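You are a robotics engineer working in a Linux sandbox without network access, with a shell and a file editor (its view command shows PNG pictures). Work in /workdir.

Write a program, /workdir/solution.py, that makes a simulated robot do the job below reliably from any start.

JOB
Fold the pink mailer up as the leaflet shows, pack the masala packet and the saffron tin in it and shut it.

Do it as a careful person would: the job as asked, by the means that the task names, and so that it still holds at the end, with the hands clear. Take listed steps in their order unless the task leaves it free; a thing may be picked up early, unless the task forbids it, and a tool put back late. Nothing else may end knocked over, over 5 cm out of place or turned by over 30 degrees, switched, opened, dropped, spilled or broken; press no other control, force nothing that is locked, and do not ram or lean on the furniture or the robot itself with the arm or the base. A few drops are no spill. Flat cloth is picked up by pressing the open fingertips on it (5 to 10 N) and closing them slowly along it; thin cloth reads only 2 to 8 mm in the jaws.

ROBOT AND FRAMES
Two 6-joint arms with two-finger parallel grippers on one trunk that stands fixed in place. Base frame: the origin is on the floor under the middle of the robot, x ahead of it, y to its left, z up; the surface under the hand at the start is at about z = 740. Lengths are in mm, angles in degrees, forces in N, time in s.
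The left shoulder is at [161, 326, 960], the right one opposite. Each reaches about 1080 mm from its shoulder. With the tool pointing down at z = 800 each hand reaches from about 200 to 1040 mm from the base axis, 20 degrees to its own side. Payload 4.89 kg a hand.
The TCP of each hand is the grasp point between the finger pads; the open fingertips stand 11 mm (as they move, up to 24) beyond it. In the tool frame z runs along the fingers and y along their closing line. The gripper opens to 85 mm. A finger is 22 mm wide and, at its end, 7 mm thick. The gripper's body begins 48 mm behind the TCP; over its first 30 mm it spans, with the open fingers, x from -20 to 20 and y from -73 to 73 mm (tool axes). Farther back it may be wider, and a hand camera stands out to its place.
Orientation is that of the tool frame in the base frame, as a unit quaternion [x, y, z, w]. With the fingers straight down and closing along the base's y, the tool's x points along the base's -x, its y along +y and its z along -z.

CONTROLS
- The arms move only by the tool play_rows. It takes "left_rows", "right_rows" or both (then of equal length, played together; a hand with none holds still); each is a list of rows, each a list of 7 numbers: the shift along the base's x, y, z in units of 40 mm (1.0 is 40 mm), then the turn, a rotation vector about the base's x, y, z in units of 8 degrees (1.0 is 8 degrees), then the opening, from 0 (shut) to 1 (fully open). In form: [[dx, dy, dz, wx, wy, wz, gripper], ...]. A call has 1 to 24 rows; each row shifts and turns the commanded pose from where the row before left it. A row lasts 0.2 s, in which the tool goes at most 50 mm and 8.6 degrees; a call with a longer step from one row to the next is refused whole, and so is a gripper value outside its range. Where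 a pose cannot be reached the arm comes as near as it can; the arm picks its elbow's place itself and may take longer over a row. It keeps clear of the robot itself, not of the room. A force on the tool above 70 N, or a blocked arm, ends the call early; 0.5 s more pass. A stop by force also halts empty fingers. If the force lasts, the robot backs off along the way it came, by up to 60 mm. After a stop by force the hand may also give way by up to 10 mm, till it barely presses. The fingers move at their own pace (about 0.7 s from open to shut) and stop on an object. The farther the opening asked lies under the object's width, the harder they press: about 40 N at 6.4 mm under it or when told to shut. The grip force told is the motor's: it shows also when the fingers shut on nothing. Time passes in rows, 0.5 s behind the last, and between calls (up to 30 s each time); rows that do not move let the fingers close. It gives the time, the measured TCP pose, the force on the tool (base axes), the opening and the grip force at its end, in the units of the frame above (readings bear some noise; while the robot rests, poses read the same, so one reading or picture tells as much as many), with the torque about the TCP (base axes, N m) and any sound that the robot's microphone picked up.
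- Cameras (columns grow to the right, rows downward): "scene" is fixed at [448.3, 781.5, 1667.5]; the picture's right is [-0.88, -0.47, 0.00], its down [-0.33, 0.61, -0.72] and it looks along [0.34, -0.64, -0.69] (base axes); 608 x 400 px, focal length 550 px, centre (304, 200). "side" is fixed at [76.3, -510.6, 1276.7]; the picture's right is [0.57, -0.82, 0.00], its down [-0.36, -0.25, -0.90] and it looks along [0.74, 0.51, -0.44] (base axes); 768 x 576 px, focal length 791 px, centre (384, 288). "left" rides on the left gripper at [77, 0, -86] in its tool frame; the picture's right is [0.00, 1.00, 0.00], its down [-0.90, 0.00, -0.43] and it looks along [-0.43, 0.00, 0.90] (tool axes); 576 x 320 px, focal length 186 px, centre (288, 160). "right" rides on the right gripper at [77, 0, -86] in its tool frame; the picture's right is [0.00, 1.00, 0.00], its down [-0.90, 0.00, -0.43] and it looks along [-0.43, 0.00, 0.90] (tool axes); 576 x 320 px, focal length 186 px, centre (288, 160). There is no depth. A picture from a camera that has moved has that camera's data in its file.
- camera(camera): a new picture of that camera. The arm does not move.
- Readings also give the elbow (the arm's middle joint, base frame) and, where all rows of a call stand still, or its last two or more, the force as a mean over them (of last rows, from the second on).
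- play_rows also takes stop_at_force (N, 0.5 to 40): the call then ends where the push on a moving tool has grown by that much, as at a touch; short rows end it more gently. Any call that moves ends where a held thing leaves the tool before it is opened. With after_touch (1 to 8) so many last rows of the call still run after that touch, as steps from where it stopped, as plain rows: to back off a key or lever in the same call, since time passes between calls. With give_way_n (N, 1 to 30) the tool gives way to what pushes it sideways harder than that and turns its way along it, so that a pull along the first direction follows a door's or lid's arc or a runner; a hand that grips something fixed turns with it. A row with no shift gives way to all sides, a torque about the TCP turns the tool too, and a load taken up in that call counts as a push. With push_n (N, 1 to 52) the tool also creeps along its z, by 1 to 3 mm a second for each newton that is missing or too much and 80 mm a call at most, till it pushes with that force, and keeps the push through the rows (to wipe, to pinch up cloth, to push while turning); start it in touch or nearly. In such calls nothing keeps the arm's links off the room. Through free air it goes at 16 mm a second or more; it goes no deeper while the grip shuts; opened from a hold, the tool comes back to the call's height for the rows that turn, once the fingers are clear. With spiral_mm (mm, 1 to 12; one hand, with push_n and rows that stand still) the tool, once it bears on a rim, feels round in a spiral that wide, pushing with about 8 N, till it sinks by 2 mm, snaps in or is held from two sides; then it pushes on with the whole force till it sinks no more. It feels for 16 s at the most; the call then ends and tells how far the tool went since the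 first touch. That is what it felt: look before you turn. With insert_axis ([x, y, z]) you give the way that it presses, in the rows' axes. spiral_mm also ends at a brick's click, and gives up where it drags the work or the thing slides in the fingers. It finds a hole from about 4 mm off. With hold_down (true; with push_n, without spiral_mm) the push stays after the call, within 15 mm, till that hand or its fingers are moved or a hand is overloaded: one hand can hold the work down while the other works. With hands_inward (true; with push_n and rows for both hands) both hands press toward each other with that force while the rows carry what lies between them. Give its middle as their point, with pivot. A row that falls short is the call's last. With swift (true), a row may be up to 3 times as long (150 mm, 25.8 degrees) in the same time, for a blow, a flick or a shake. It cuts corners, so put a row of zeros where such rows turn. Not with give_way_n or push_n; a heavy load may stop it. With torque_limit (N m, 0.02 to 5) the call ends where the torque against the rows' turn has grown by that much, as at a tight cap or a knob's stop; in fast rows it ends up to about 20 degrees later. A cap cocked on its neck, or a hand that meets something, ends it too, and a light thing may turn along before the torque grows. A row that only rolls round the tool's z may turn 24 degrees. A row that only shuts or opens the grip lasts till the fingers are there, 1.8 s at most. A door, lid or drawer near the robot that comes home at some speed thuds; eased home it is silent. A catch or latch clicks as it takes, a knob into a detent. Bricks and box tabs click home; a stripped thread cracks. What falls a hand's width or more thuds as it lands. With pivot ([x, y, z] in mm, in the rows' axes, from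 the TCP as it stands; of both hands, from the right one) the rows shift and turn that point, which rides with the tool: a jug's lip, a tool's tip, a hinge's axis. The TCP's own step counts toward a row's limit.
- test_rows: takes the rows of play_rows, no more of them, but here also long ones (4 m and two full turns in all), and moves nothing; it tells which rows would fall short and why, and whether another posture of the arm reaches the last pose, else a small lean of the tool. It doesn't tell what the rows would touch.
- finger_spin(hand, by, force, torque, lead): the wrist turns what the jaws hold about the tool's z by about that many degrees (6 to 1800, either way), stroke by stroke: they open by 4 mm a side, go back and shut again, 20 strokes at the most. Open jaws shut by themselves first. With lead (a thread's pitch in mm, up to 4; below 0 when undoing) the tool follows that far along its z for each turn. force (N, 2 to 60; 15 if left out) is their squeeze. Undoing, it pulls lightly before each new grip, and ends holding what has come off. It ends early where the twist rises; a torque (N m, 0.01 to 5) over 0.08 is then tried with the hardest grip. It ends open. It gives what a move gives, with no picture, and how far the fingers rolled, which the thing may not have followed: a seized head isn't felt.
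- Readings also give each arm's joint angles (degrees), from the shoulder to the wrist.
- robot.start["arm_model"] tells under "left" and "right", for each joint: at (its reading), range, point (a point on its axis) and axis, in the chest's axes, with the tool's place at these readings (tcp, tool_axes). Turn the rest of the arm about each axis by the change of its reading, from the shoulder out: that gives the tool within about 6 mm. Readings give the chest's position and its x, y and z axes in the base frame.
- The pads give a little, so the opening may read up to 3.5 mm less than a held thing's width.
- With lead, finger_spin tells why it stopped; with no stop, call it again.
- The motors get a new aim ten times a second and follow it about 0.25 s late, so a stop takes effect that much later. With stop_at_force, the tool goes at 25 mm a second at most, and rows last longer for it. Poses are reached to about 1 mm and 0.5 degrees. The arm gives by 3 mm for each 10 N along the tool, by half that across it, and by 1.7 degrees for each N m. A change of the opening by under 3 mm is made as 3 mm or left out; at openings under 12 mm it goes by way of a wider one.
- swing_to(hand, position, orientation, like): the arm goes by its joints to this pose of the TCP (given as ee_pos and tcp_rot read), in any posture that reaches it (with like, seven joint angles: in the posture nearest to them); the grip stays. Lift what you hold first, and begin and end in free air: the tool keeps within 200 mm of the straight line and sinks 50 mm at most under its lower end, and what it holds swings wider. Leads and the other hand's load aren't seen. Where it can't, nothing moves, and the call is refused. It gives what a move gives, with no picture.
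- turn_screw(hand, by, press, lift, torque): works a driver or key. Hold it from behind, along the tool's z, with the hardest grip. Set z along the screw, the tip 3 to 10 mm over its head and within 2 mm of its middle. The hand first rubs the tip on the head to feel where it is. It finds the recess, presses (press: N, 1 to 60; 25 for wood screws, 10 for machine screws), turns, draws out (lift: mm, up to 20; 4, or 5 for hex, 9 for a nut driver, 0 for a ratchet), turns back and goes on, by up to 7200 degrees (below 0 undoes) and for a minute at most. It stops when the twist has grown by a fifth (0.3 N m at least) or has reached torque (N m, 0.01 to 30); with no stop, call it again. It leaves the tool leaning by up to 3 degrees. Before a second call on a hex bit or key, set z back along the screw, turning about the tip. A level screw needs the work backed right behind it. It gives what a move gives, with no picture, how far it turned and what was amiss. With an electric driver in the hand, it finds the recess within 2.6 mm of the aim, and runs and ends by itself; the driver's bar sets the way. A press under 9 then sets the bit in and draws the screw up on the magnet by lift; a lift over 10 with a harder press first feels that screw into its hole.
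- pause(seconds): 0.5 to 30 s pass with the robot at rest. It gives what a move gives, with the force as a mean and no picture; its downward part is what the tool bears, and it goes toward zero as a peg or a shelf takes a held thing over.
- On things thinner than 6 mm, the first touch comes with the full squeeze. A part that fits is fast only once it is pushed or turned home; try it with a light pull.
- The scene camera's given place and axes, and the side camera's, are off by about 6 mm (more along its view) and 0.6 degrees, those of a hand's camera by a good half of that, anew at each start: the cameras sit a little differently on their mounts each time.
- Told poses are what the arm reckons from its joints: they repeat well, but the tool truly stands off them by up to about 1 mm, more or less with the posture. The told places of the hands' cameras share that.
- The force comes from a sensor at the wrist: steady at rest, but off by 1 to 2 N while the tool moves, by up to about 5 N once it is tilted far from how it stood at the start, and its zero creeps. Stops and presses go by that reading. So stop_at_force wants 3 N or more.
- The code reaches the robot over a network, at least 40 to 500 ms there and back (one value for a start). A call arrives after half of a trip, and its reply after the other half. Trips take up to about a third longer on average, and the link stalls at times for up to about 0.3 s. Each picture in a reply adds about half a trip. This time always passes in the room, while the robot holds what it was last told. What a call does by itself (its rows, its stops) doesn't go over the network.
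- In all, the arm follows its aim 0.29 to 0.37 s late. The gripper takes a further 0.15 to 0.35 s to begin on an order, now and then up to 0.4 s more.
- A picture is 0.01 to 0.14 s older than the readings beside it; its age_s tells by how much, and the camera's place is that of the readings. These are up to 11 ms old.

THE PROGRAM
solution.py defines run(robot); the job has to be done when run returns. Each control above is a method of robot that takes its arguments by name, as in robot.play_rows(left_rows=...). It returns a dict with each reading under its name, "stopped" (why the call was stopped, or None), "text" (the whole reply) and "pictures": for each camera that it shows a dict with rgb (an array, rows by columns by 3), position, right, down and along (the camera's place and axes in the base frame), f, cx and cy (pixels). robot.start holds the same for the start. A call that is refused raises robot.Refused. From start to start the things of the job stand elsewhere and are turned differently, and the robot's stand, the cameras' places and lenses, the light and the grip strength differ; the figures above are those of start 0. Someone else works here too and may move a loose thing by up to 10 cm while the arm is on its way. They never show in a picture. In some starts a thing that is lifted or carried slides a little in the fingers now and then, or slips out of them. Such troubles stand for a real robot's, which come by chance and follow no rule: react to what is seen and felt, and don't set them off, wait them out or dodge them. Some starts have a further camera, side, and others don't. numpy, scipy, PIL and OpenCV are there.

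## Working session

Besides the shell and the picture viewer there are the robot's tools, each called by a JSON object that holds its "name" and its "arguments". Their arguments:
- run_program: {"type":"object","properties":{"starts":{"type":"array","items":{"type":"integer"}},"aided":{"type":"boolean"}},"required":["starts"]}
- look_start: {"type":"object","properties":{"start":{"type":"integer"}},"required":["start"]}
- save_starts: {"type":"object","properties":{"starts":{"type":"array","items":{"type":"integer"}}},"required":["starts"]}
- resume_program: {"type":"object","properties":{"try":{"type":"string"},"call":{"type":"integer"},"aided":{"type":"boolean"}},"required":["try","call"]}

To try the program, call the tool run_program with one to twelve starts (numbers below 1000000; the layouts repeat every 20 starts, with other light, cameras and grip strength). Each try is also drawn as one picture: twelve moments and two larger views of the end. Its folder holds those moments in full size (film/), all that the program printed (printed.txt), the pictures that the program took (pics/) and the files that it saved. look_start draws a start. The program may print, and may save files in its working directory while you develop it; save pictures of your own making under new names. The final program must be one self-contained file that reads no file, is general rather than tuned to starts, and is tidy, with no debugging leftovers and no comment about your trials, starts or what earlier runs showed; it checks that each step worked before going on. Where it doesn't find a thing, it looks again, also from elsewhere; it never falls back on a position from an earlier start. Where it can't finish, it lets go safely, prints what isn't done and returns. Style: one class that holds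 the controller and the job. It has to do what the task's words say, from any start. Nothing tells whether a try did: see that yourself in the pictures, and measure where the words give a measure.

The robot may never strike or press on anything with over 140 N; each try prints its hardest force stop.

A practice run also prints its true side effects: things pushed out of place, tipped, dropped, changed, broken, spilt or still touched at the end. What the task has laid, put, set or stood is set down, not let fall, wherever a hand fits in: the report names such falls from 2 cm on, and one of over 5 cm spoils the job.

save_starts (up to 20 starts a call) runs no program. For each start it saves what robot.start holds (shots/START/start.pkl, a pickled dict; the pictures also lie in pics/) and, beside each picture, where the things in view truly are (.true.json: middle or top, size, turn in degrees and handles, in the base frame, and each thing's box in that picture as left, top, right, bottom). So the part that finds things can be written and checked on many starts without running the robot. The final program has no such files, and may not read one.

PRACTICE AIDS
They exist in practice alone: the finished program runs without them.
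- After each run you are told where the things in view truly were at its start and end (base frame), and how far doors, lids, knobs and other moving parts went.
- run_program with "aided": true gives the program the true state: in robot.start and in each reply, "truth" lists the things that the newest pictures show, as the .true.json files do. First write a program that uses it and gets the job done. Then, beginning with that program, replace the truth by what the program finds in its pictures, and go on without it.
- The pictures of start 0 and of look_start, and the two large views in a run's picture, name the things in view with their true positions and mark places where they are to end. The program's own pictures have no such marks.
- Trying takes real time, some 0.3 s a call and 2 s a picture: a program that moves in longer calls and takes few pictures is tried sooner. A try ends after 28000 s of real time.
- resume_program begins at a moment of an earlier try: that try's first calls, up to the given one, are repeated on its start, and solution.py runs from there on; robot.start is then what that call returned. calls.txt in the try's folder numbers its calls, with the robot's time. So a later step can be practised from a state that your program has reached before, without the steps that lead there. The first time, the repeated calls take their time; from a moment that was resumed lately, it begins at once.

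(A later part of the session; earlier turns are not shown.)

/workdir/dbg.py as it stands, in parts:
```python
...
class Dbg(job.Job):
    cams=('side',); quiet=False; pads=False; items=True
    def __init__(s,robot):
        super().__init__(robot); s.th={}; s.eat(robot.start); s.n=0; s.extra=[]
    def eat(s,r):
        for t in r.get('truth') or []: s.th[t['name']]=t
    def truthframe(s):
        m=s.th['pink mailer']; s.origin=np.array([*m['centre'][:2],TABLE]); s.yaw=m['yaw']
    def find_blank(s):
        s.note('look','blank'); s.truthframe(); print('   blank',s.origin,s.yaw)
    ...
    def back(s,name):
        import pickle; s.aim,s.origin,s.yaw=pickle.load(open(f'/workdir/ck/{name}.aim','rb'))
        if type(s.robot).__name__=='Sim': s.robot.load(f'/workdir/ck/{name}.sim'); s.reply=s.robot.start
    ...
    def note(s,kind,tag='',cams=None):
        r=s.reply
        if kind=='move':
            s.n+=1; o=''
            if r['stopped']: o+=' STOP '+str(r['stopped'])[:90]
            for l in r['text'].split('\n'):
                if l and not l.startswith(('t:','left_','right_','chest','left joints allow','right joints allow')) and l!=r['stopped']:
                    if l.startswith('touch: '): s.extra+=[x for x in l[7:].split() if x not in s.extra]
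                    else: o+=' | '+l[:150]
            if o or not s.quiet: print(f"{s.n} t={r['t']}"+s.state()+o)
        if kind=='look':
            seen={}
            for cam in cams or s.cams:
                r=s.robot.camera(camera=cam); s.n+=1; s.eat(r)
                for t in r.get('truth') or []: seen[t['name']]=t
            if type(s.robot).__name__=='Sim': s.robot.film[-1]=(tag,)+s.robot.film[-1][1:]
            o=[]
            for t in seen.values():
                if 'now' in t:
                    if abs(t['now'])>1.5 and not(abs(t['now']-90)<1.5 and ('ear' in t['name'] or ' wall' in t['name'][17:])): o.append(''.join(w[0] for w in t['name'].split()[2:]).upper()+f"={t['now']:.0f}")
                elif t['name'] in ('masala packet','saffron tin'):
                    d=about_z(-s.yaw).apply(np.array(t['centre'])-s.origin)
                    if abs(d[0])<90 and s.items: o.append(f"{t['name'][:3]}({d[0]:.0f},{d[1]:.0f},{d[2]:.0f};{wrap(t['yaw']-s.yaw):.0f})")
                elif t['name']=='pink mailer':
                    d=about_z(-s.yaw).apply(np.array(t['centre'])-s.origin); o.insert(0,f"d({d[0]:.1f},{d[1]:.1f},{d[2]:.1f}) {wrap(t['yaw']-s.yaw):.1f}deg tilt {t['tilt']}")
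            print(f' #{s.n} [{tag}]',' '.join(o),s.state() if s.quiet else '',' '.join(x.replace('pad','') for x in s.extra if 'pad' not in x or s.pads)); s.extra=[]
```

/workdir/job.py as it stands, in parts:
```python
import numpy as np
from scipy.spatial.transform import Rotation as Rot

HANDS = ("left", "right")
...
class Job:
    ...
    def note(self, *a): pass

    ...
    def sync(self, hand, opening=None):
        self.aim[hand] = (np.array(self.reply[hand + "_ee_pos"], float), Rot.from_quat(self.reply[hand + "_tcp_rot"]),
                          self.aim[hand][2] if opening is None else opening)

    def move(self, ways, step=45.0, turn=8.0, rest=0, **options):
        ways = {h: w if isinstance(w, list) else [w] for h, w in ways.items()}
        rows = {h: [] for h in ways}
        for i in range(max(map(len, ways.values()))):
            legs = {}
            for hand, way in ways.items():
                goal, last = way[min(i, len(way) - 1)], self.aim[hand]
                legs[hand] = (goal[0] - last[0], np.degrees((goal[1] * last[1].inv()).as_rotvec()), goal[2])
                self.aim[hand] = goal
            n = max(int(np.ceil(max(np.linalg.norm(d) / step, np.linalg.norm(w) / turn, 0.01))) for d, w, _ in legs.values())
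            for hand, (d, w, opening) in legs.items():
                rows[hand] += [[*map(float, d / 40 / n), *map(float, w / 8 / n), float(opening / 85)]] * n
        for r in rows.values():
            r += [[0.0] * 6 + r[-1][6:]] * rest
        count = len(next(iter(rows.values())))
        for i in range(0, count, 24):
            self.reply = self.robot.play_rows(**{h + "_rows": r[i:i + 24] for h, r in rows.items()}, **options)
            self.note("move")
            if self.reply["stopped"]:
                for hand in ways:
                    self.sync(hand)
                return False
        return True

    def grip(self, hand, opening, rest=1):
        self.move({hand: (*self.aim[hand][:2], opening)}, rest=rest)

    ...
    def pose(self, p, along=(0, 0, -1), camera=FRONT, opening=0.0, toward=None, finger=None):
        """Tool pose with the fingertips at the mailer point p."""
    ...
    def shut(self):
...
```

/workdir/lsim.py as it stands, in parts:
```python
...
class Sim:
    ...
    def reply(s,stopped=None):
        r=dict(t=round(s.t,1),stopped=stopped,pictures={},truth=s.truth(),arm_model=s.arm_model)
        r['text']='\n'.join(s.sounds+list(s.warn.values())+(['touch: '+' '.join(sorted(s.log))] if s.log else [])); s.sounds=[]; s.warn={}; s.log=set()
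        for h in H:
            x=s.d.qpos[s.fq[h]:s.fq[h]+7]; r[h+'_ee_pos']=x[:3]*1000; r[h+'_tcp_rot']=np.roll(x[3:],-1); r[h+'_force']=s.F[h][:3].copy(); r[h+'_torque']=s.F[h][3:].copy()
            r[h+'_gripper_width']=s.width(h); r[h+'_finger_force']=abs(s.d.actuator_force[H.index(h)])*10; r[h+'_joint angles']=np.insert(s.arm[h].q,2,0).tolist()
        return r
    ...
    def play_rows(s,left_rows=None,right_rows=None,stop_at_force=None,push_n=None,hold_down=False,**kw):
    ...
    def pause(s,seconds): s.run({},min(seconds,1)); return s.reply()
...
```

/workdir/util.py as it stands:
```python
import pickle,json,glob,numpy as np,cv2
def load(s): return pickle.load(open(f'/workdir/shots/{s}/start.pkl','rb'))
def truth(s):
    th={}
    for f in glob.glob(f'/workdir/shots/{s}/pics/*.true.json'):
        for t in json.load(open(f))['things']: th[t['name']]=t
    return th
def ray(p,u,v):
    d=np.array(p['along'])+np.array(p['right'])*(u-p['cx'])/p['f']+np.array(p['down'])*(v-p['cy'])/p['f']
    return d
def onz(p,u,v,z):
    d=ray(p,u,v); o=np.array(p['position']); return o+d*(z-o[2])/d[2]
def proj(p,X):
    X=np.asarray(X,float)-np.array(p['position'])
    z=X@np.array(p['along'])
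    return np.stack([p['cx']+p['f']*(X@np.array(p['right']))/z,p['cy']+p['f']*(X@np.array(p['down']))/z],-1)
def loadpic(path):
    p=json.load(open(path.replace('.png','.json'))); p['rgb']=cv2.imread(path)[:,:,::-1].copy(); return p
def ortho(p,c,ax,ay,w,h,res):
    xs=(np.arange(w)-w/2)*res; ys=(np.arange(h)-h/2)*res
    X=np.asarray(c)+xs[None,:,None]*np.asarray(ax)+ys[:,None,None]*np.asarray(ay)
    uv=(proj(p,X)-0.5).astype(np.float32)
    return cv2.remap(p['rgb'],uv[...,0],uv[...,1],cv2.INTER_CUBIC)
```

View /workdir/v/s.png

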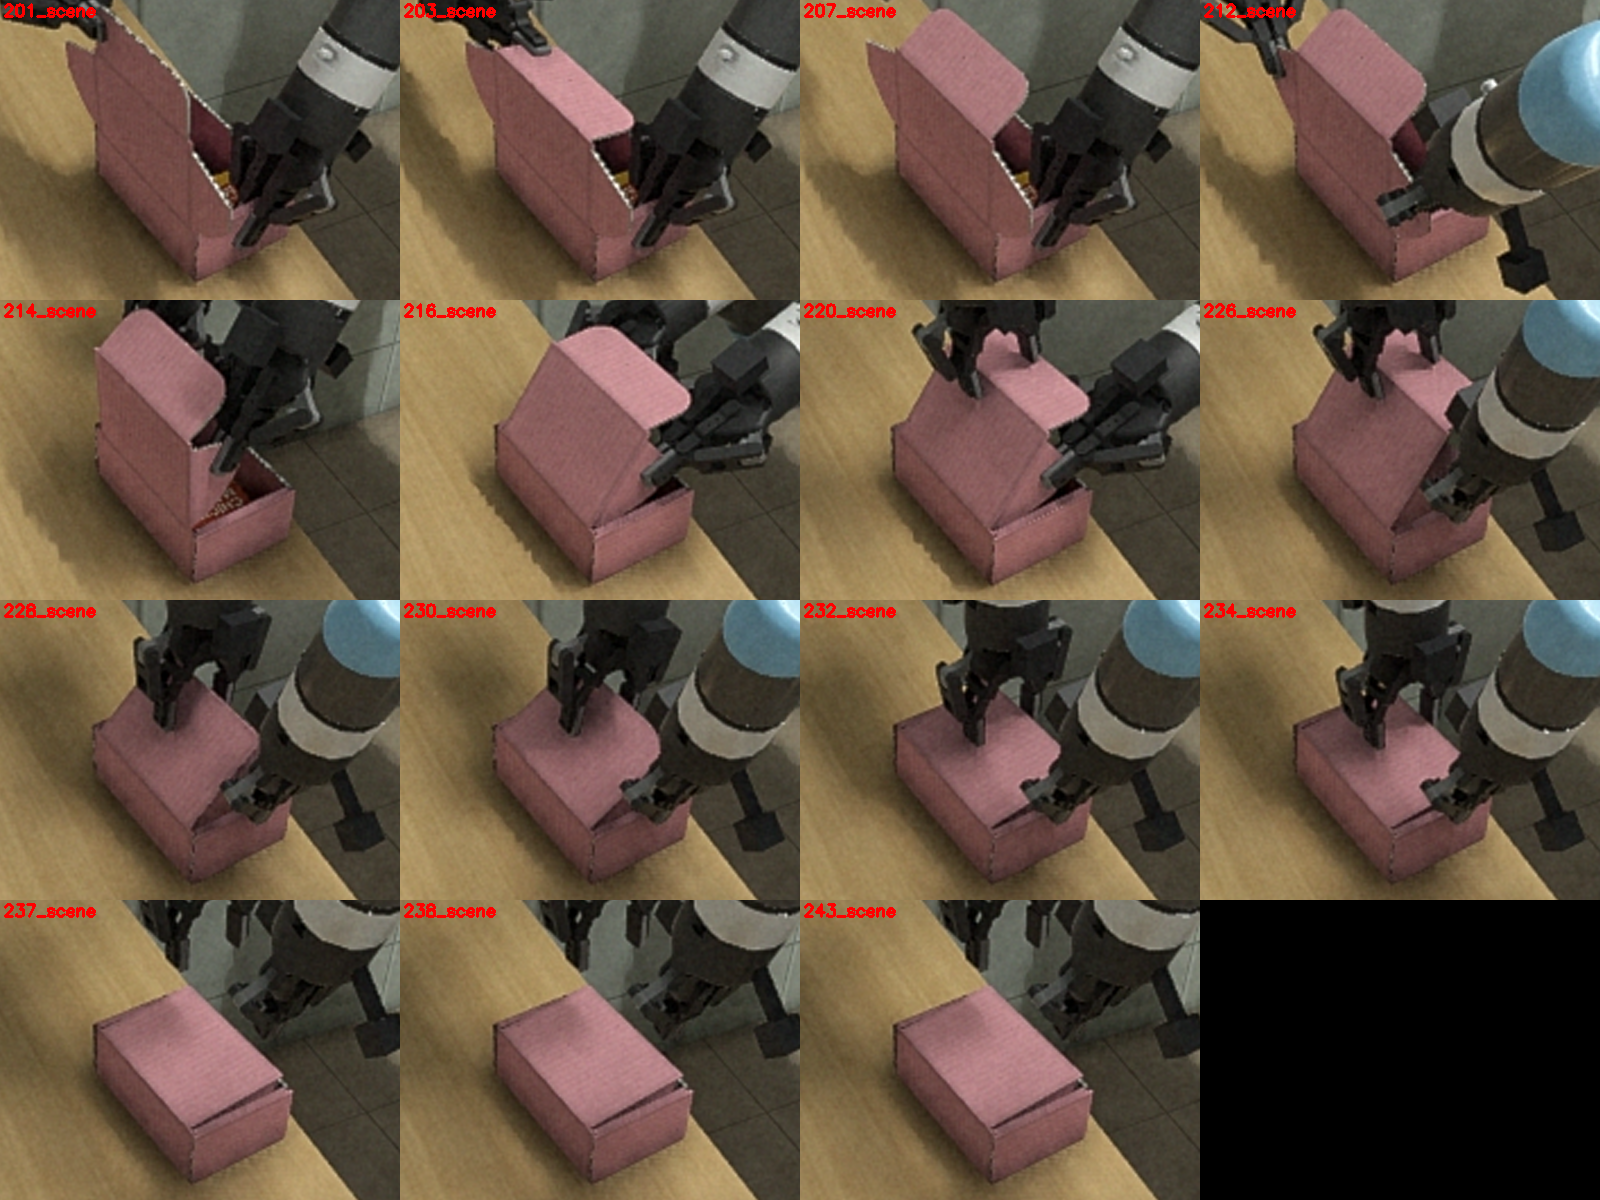

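```bash
cd /workdir
python3 - <<'E'
s=open('job.py').read()
i=s.index('    def move(self'); j=s.index('    def grip(self')
s=s[:i]+'''    def subdivide(self, goals, step, turn):
        """Both hands' poses row by row on the way through these goals."""
        path, last = [], self.aim
        for goal in goals:
            goal = {**last, **goal}
            legs = {h: (goal[h][0] - last[h][0], (goal[h][1] * last[h][1].inv()).as_rotvec()) for h in HANDS}
            n = int(np.ceil(max(max(norm(d) / step, np.degrees(norm(w)) / turn, 0.01) for d, w in legs.values())))
            path += [{h: (last[h][0] + d * k / n, Rot.from_rotvec(w * k / n) * last[h][1], goal[h][2]) for h, (d, w) in legs.items()}
                     for k in range(1, n + 1)]
            last = goal
        return path

    def move(self, ways, step=45.0, turn=8.0, rest=0, carrying=False, **options):
        """Move the hands together through their poses. False if a touch or a lost load ended the move."""
        ways = {h: w if isinstance(w, list) else [w] for h, w in ways.items()}
        goals = [{h: w[min(i, len(w) - 1)] for h, w in ways.items()} for i in range(max(map(len, ways.values())))]
        path = self.subdivide(goals + goals[-1:] * rest, step, turn)
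        hands = tuple(ways)
        while path:
            part = path[:24]
            rows = {h + "_rows": [[*((b[h][0] - a[h][0]) / 40).tolist(), *(np.degrees((b[h][1] * a[h][1].inv()).as_rotvec()) / 8).tolist(),
                                   float(b[h][2] / 85)] for a, b in zip([self.aim] + part, part)] for h in hands}
            self.reply = self.robot.play_rows(**rows, **options)
            self.note("move")
            why = self.reply["stopped"]
            if not why:
                self.aim, path = dict(part[-1]), path[24:]
                continue
            row = re.search(r"row (\\d+)", why)
            path = path[min(int(row.group(1)) if row else len(part), len(part)) - 1:]
            for hand in HANDS:
                self.sync(hand, path[0][hand][2])
            if carrying or "left the tool" not in why:
                return False
            path, hands = self.subdivide(path, 45.0, 8.0), HANDS
        return True

'''+s[j:]
s=s.replace("import numpy as np\n","import re\n\nimport numpy as np\nfrom numpy.linalg import norm\n",1)
open('job.py','w').write(s)
s=open('dbg.py').read()
s=s.replace("str(r['stopped'])[:90]","str(r['stopped'])[:s.cut]").replace("pads=False;","pads=False; cut=90;")
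open('dbg.py','w').write(s)
E
cat > solution.py <<'E'
import sys; sys.path.insert(0,'/workdir')
from dbg import *
def run(robot):
    d=Dbg(robot); d.back('wings'); d.edge=620; d.cams=('scene',); d.n=185; d.pre=''; d.cut=300
    d.quiet=True
    d.shut(); robot.pause(seconds=20); d.note('look','later',('scene','left','right','side'))
E
```

```text
(no output)
```

{"name": "resume_program", "arguments": {"try": "019_start4", "call": 185, "aided": true}}

```text
start 4: the program ran to its end; ended at 374 s after 28 calls; force stops 0; side effects: none; picture: runs/020_start4/film.png
truly, at the start (base frame, mm): pink mailer middle [734.0, -31.0, 741.0], turned -73.0 degrees; masala packet middle [805.0, 284.0, 749.0], turned 86.0 degrees; pink mailer inside top [738.0, -30.0, 743.0], turned -73.0 degrees; saffron tin middle [905.0, -335.0, 749.0], turned -39.0 degrees; pink mailer left inner wall middle [679.0, 153.0, 741.0], turned to 0.0 degrees (shut 90.0, open 0.0); pink mailer left wall top middle [689.0, 119.0, 741.0], turned to 0.0 degrees (shut 90.0, open 0.0); pink mailer left outer wall middle [699.0, 85.0, 741.0], turned to -0.0 degrees (shut 90.0, open 0.0); pink mailer left back ear middle [784.0, 97.0, 741.0], turned to 0.0 degrees (shut 90.0, open 0.0); pink mailer left front ear middle [621.0, 48.0, 741.0], turned to -0.0 degrees (shut 90.0, open 0.0); pink mailer left lid wing middle [869.0, 115.0, 741.0], turned to 0.0 degrees (shut 90.0, open 0.0); pink mailer right inner wall middle [789.0, -215.0, 741.0], turned to 0.0 degrees (shut 90.0, open 0.0); pink mailer right front ear middle [684.0, -160.0, 741.0], turned to -0.0 degrees (shut 90.0, open 0.0); pink mailer right wall top middle [779.0, -181.0, 741.0], turned to 0.0 degrees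 (shut 90.0, open 0.0); pink mailer back wall middle [817.0, -6.0, 741.0], turned to -0.0 degrees (shut 90.0, open 0.0); pink mailer right outer wall middle [769.0, -147.0, 741.0], turned to -0.0 degrees (shut 90.0, open 0.0); pink mailer front wall middle [651.0, -56.0, 741.0], turned to 0.0 degrees (shut 90.0, open 0.0)
truly, at the end (base frame, mm): masala packet middle [704.0, 22.0, 752.0], turned 3.0 degrees; saffron tin middle [731.0, -39.0, 752.0], turned -33.0 degrees; pink mailer lid middle [714.0, 0.0, 817.0], turned to 79.5 degrees (shut 90.0, open 0.0); pink mailer left wall top middle [699.0, 84.0, 807.0], turned to 86.2 degrees (shut 90.0, open 0.0); pink mailer tuck flap middle [661.0, -7.0, 799.0], turned to 97.4 degrees (shut 90.0, open 0.0); pink mailer left lid wing middle [699.0, 76.0, 794.0], turned to 88.8 degrees (shut 90.0, open 0.0); pink mailer right wall top middle [721.0, -85.0, 806.0], turned to 90.9 degrees (shut 90.0, open 0.0); pink mailer right lid wing middle [719.0, -78.0, 794.0], turned to 88.8 degrees (shut 90.0, open 0.0); pink mailer left outer wall middle [698.0, 87.0, 774.0], turned to 89.6 degrees (shut 90.0, open 0.0); pink mailer front wall middle [656.0, -8.0, 774.0], turned to 89.3 degrees (shut 90.0, open 0.0); pink mailer back wall middle [764.0, 6.0, 774.0], turned to 88.5 degrees (shut 90.0, open 0.0); pink mailer right outer wall middle [721.0, -88.0, 774.0], turned to 89.6 degrees (shut 90.0, open 0.0)
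truly, parts that move: pink mailer left inner wall turns from 90 (shut) to 0 (open) degrees: 0 at the start, 0 to 109.4 on the way, 93.2 at the end; pink mailer left wall top turns from 90 (shut) to 0 (open) degrees: 0 at the start, 0 to 93.1 on the way, 86.2 at the end; pink mailer left outer wall turns from 90 (shut) to 0 (open) degrees: -0 at the start, -0 to 90.4 on the way, 89.6 at the end; pink mailer left back ear turns from 90 (shut) to 0 (open) degrees: 0 at the start, 0 to 90 on the way, 89.5 at the end; pink mailer left front ear turns from 90 (shut) to 0 (open) degrees: -0 at the start, -0 to 90 on the way, 89.5 at the end; pink mailer left lid wing turns from 90 (shut) to 0 (open) degrees: 0 at the start, -0.7 to 96.2 on the way, 88.8 at the end; pink mailer right inner wall turns from 90 (shut) to 0 (open) degrees: 0 at the start, 0 to 108.4 on the way, 88.5 at the end; pink mailer right front ear turns from 90 (shut) to 0 (open) degrees: -0 at the start, -0 to 90.5 on the way, 89.5 at the end
 #189 [astride] d(-0.3,5.1,1.0) 0.0deg tilt 0 mas(-23,2,12;86) saf(40,21,12;50) TF=56 LLW=92 LWT=86 L=33 LIW=93 RLW=87 BW=91  L(-76,3,98.5) F(0.5,-5.4,-1.5) w2.9 R(15,-19,147.7) F(0.3,1.3,5.3) w56.4 
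 #195 [L holds] d(0.6,4.0,1.0) 0.0deg tilt 0 mas(-22,1,12;85) saf(41,19,12;50) TF=57 LLW=87 LWT=86 LIW=93 L=33 RLW=87 BW=91  L(-93,-4,64.5) F(-2.2,-3.2,11.5) w0.0 R(15,-20,146.3) F(-0.1,0.5,0.9) w55.9 
 #197 [tuck in] d(0.6,4.0,1.0) 0.0deg tilt 0 mas(-22,1,12;85) saf(41,19,12;50) TF=110 LLW=88 LWT=86 L=45 LIW=93 RLW=88 RIW=88  L(-93,-4,64.5) F(-2.2,-2.1,11.2) w0.0 R(15,-9,101.5) F(-0.7,-2.7,5.6) w56.7 
 #199 [entered] d(0.6,4.0,1.0) 0.0deg tilt 0 mas(-22,1,12;85) saf(41,19,12;50) LLW=88 LWT=86 TF=108 L=57 LIW=93 RLW=88 RIW=88  L(-93,-4,64.5) F(-1.9,-1.9,11.1) w0.0 R(15,-15,88.3) F(-0.0,-1.0,7.2) w57.7 
200 t=344.9 L(-93,-4,64.7) F(-1.4,-0.3,2.0) w0.0 R(15,-21,81.2) F(0.5,-0.4,0.9) w55.9 STOP stopped in row 4 (right hand): the held thing left the tool; the commanded pose is now the measured one
 #202 [down] d(0.4,3.0,1.0) -1.0deg tilt 0 mas(-22,1,12;85) saf(41,18,12;49) LWT=86 L=80 LLW=89 TF=98 LIW=93 RLW=89 RIW=88  L(-93,-4,64.5) F(-2.2,0.0,11.5) w0.0 R(15,-17,78.6) F(2.6,-6.0,13.3) w60.1 
 #204 [pressed] d(0.6,4.0,1.0) -1.0deg tilt 0 mas(-22,1,12;85) saf(41,18,12;49) LWT=86 L=83 LLW=89 TF=95 LIW=93 RLW=89 RIW=88  L(-93,-4,64.7) F(-2.0,0.5,11.2) w0.0 R(15,-15,73.9) F(2.5,-5.8,18.3) w64.0 
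205 t=350.1 L(-93,-4,65.1) F(-1.9,-1.1,2.4) w0.0 R(15,-18,151.9) F(0.3,-0.7,-0.2) w55.6 STOP stopped in row 3 (right hand): the held thing left the tool; the commanded pose is now the measured one
 #208 [free] d(1.5,3.8,1.0) -1.0deg tilt 0 mas(-22,1,12;85) saf(42,19,12;49) L=80 LWT=86 TF=97 LLW=89 RLW=89 LIW=93 RIW=88  L(-93,-5,157.8) F(-1.2,-0.3,0.2) w0.0 R(16,-18,162.6) F(0.5,-0.4,-0.1) w55.6 
 #212 [later] d(1.5,3.8,1.0) -1.0deg tilt 0 mas(-22,1,12;85) saf(42,19,12;49) L=80 LWT=86 TF=97 LLW=89 RLW=89 LIW=93 RIW=88 BW=88  L(-93,-5,157.8) F(-1.2,-0.3,0.2) w0.0 R(16,-18,162.6) F(0.5,-0.4,-0.1) w55.6
```

```bash
cd /workdir && python3 - <<'E'
from util import *
ims=[]
for s in range(20):
    st=load(s); im=cv2.resize(st['pictures']['scene']['rgb'][:,:,::-1],(400,263),interpolation=cv2.INTER_AREA); cv2.putText(im,str(s)+(' +side' if 'side' in st['pictures'] else ''),(3,18),0,0.6,(0,0,255),2); ims.append(im)
cv2.imwrite('v/m.png',np.vstack([np.hstack(ims[i:i+4]) for i in range(0,20,4)]))
E
```

```text
(no output)
```

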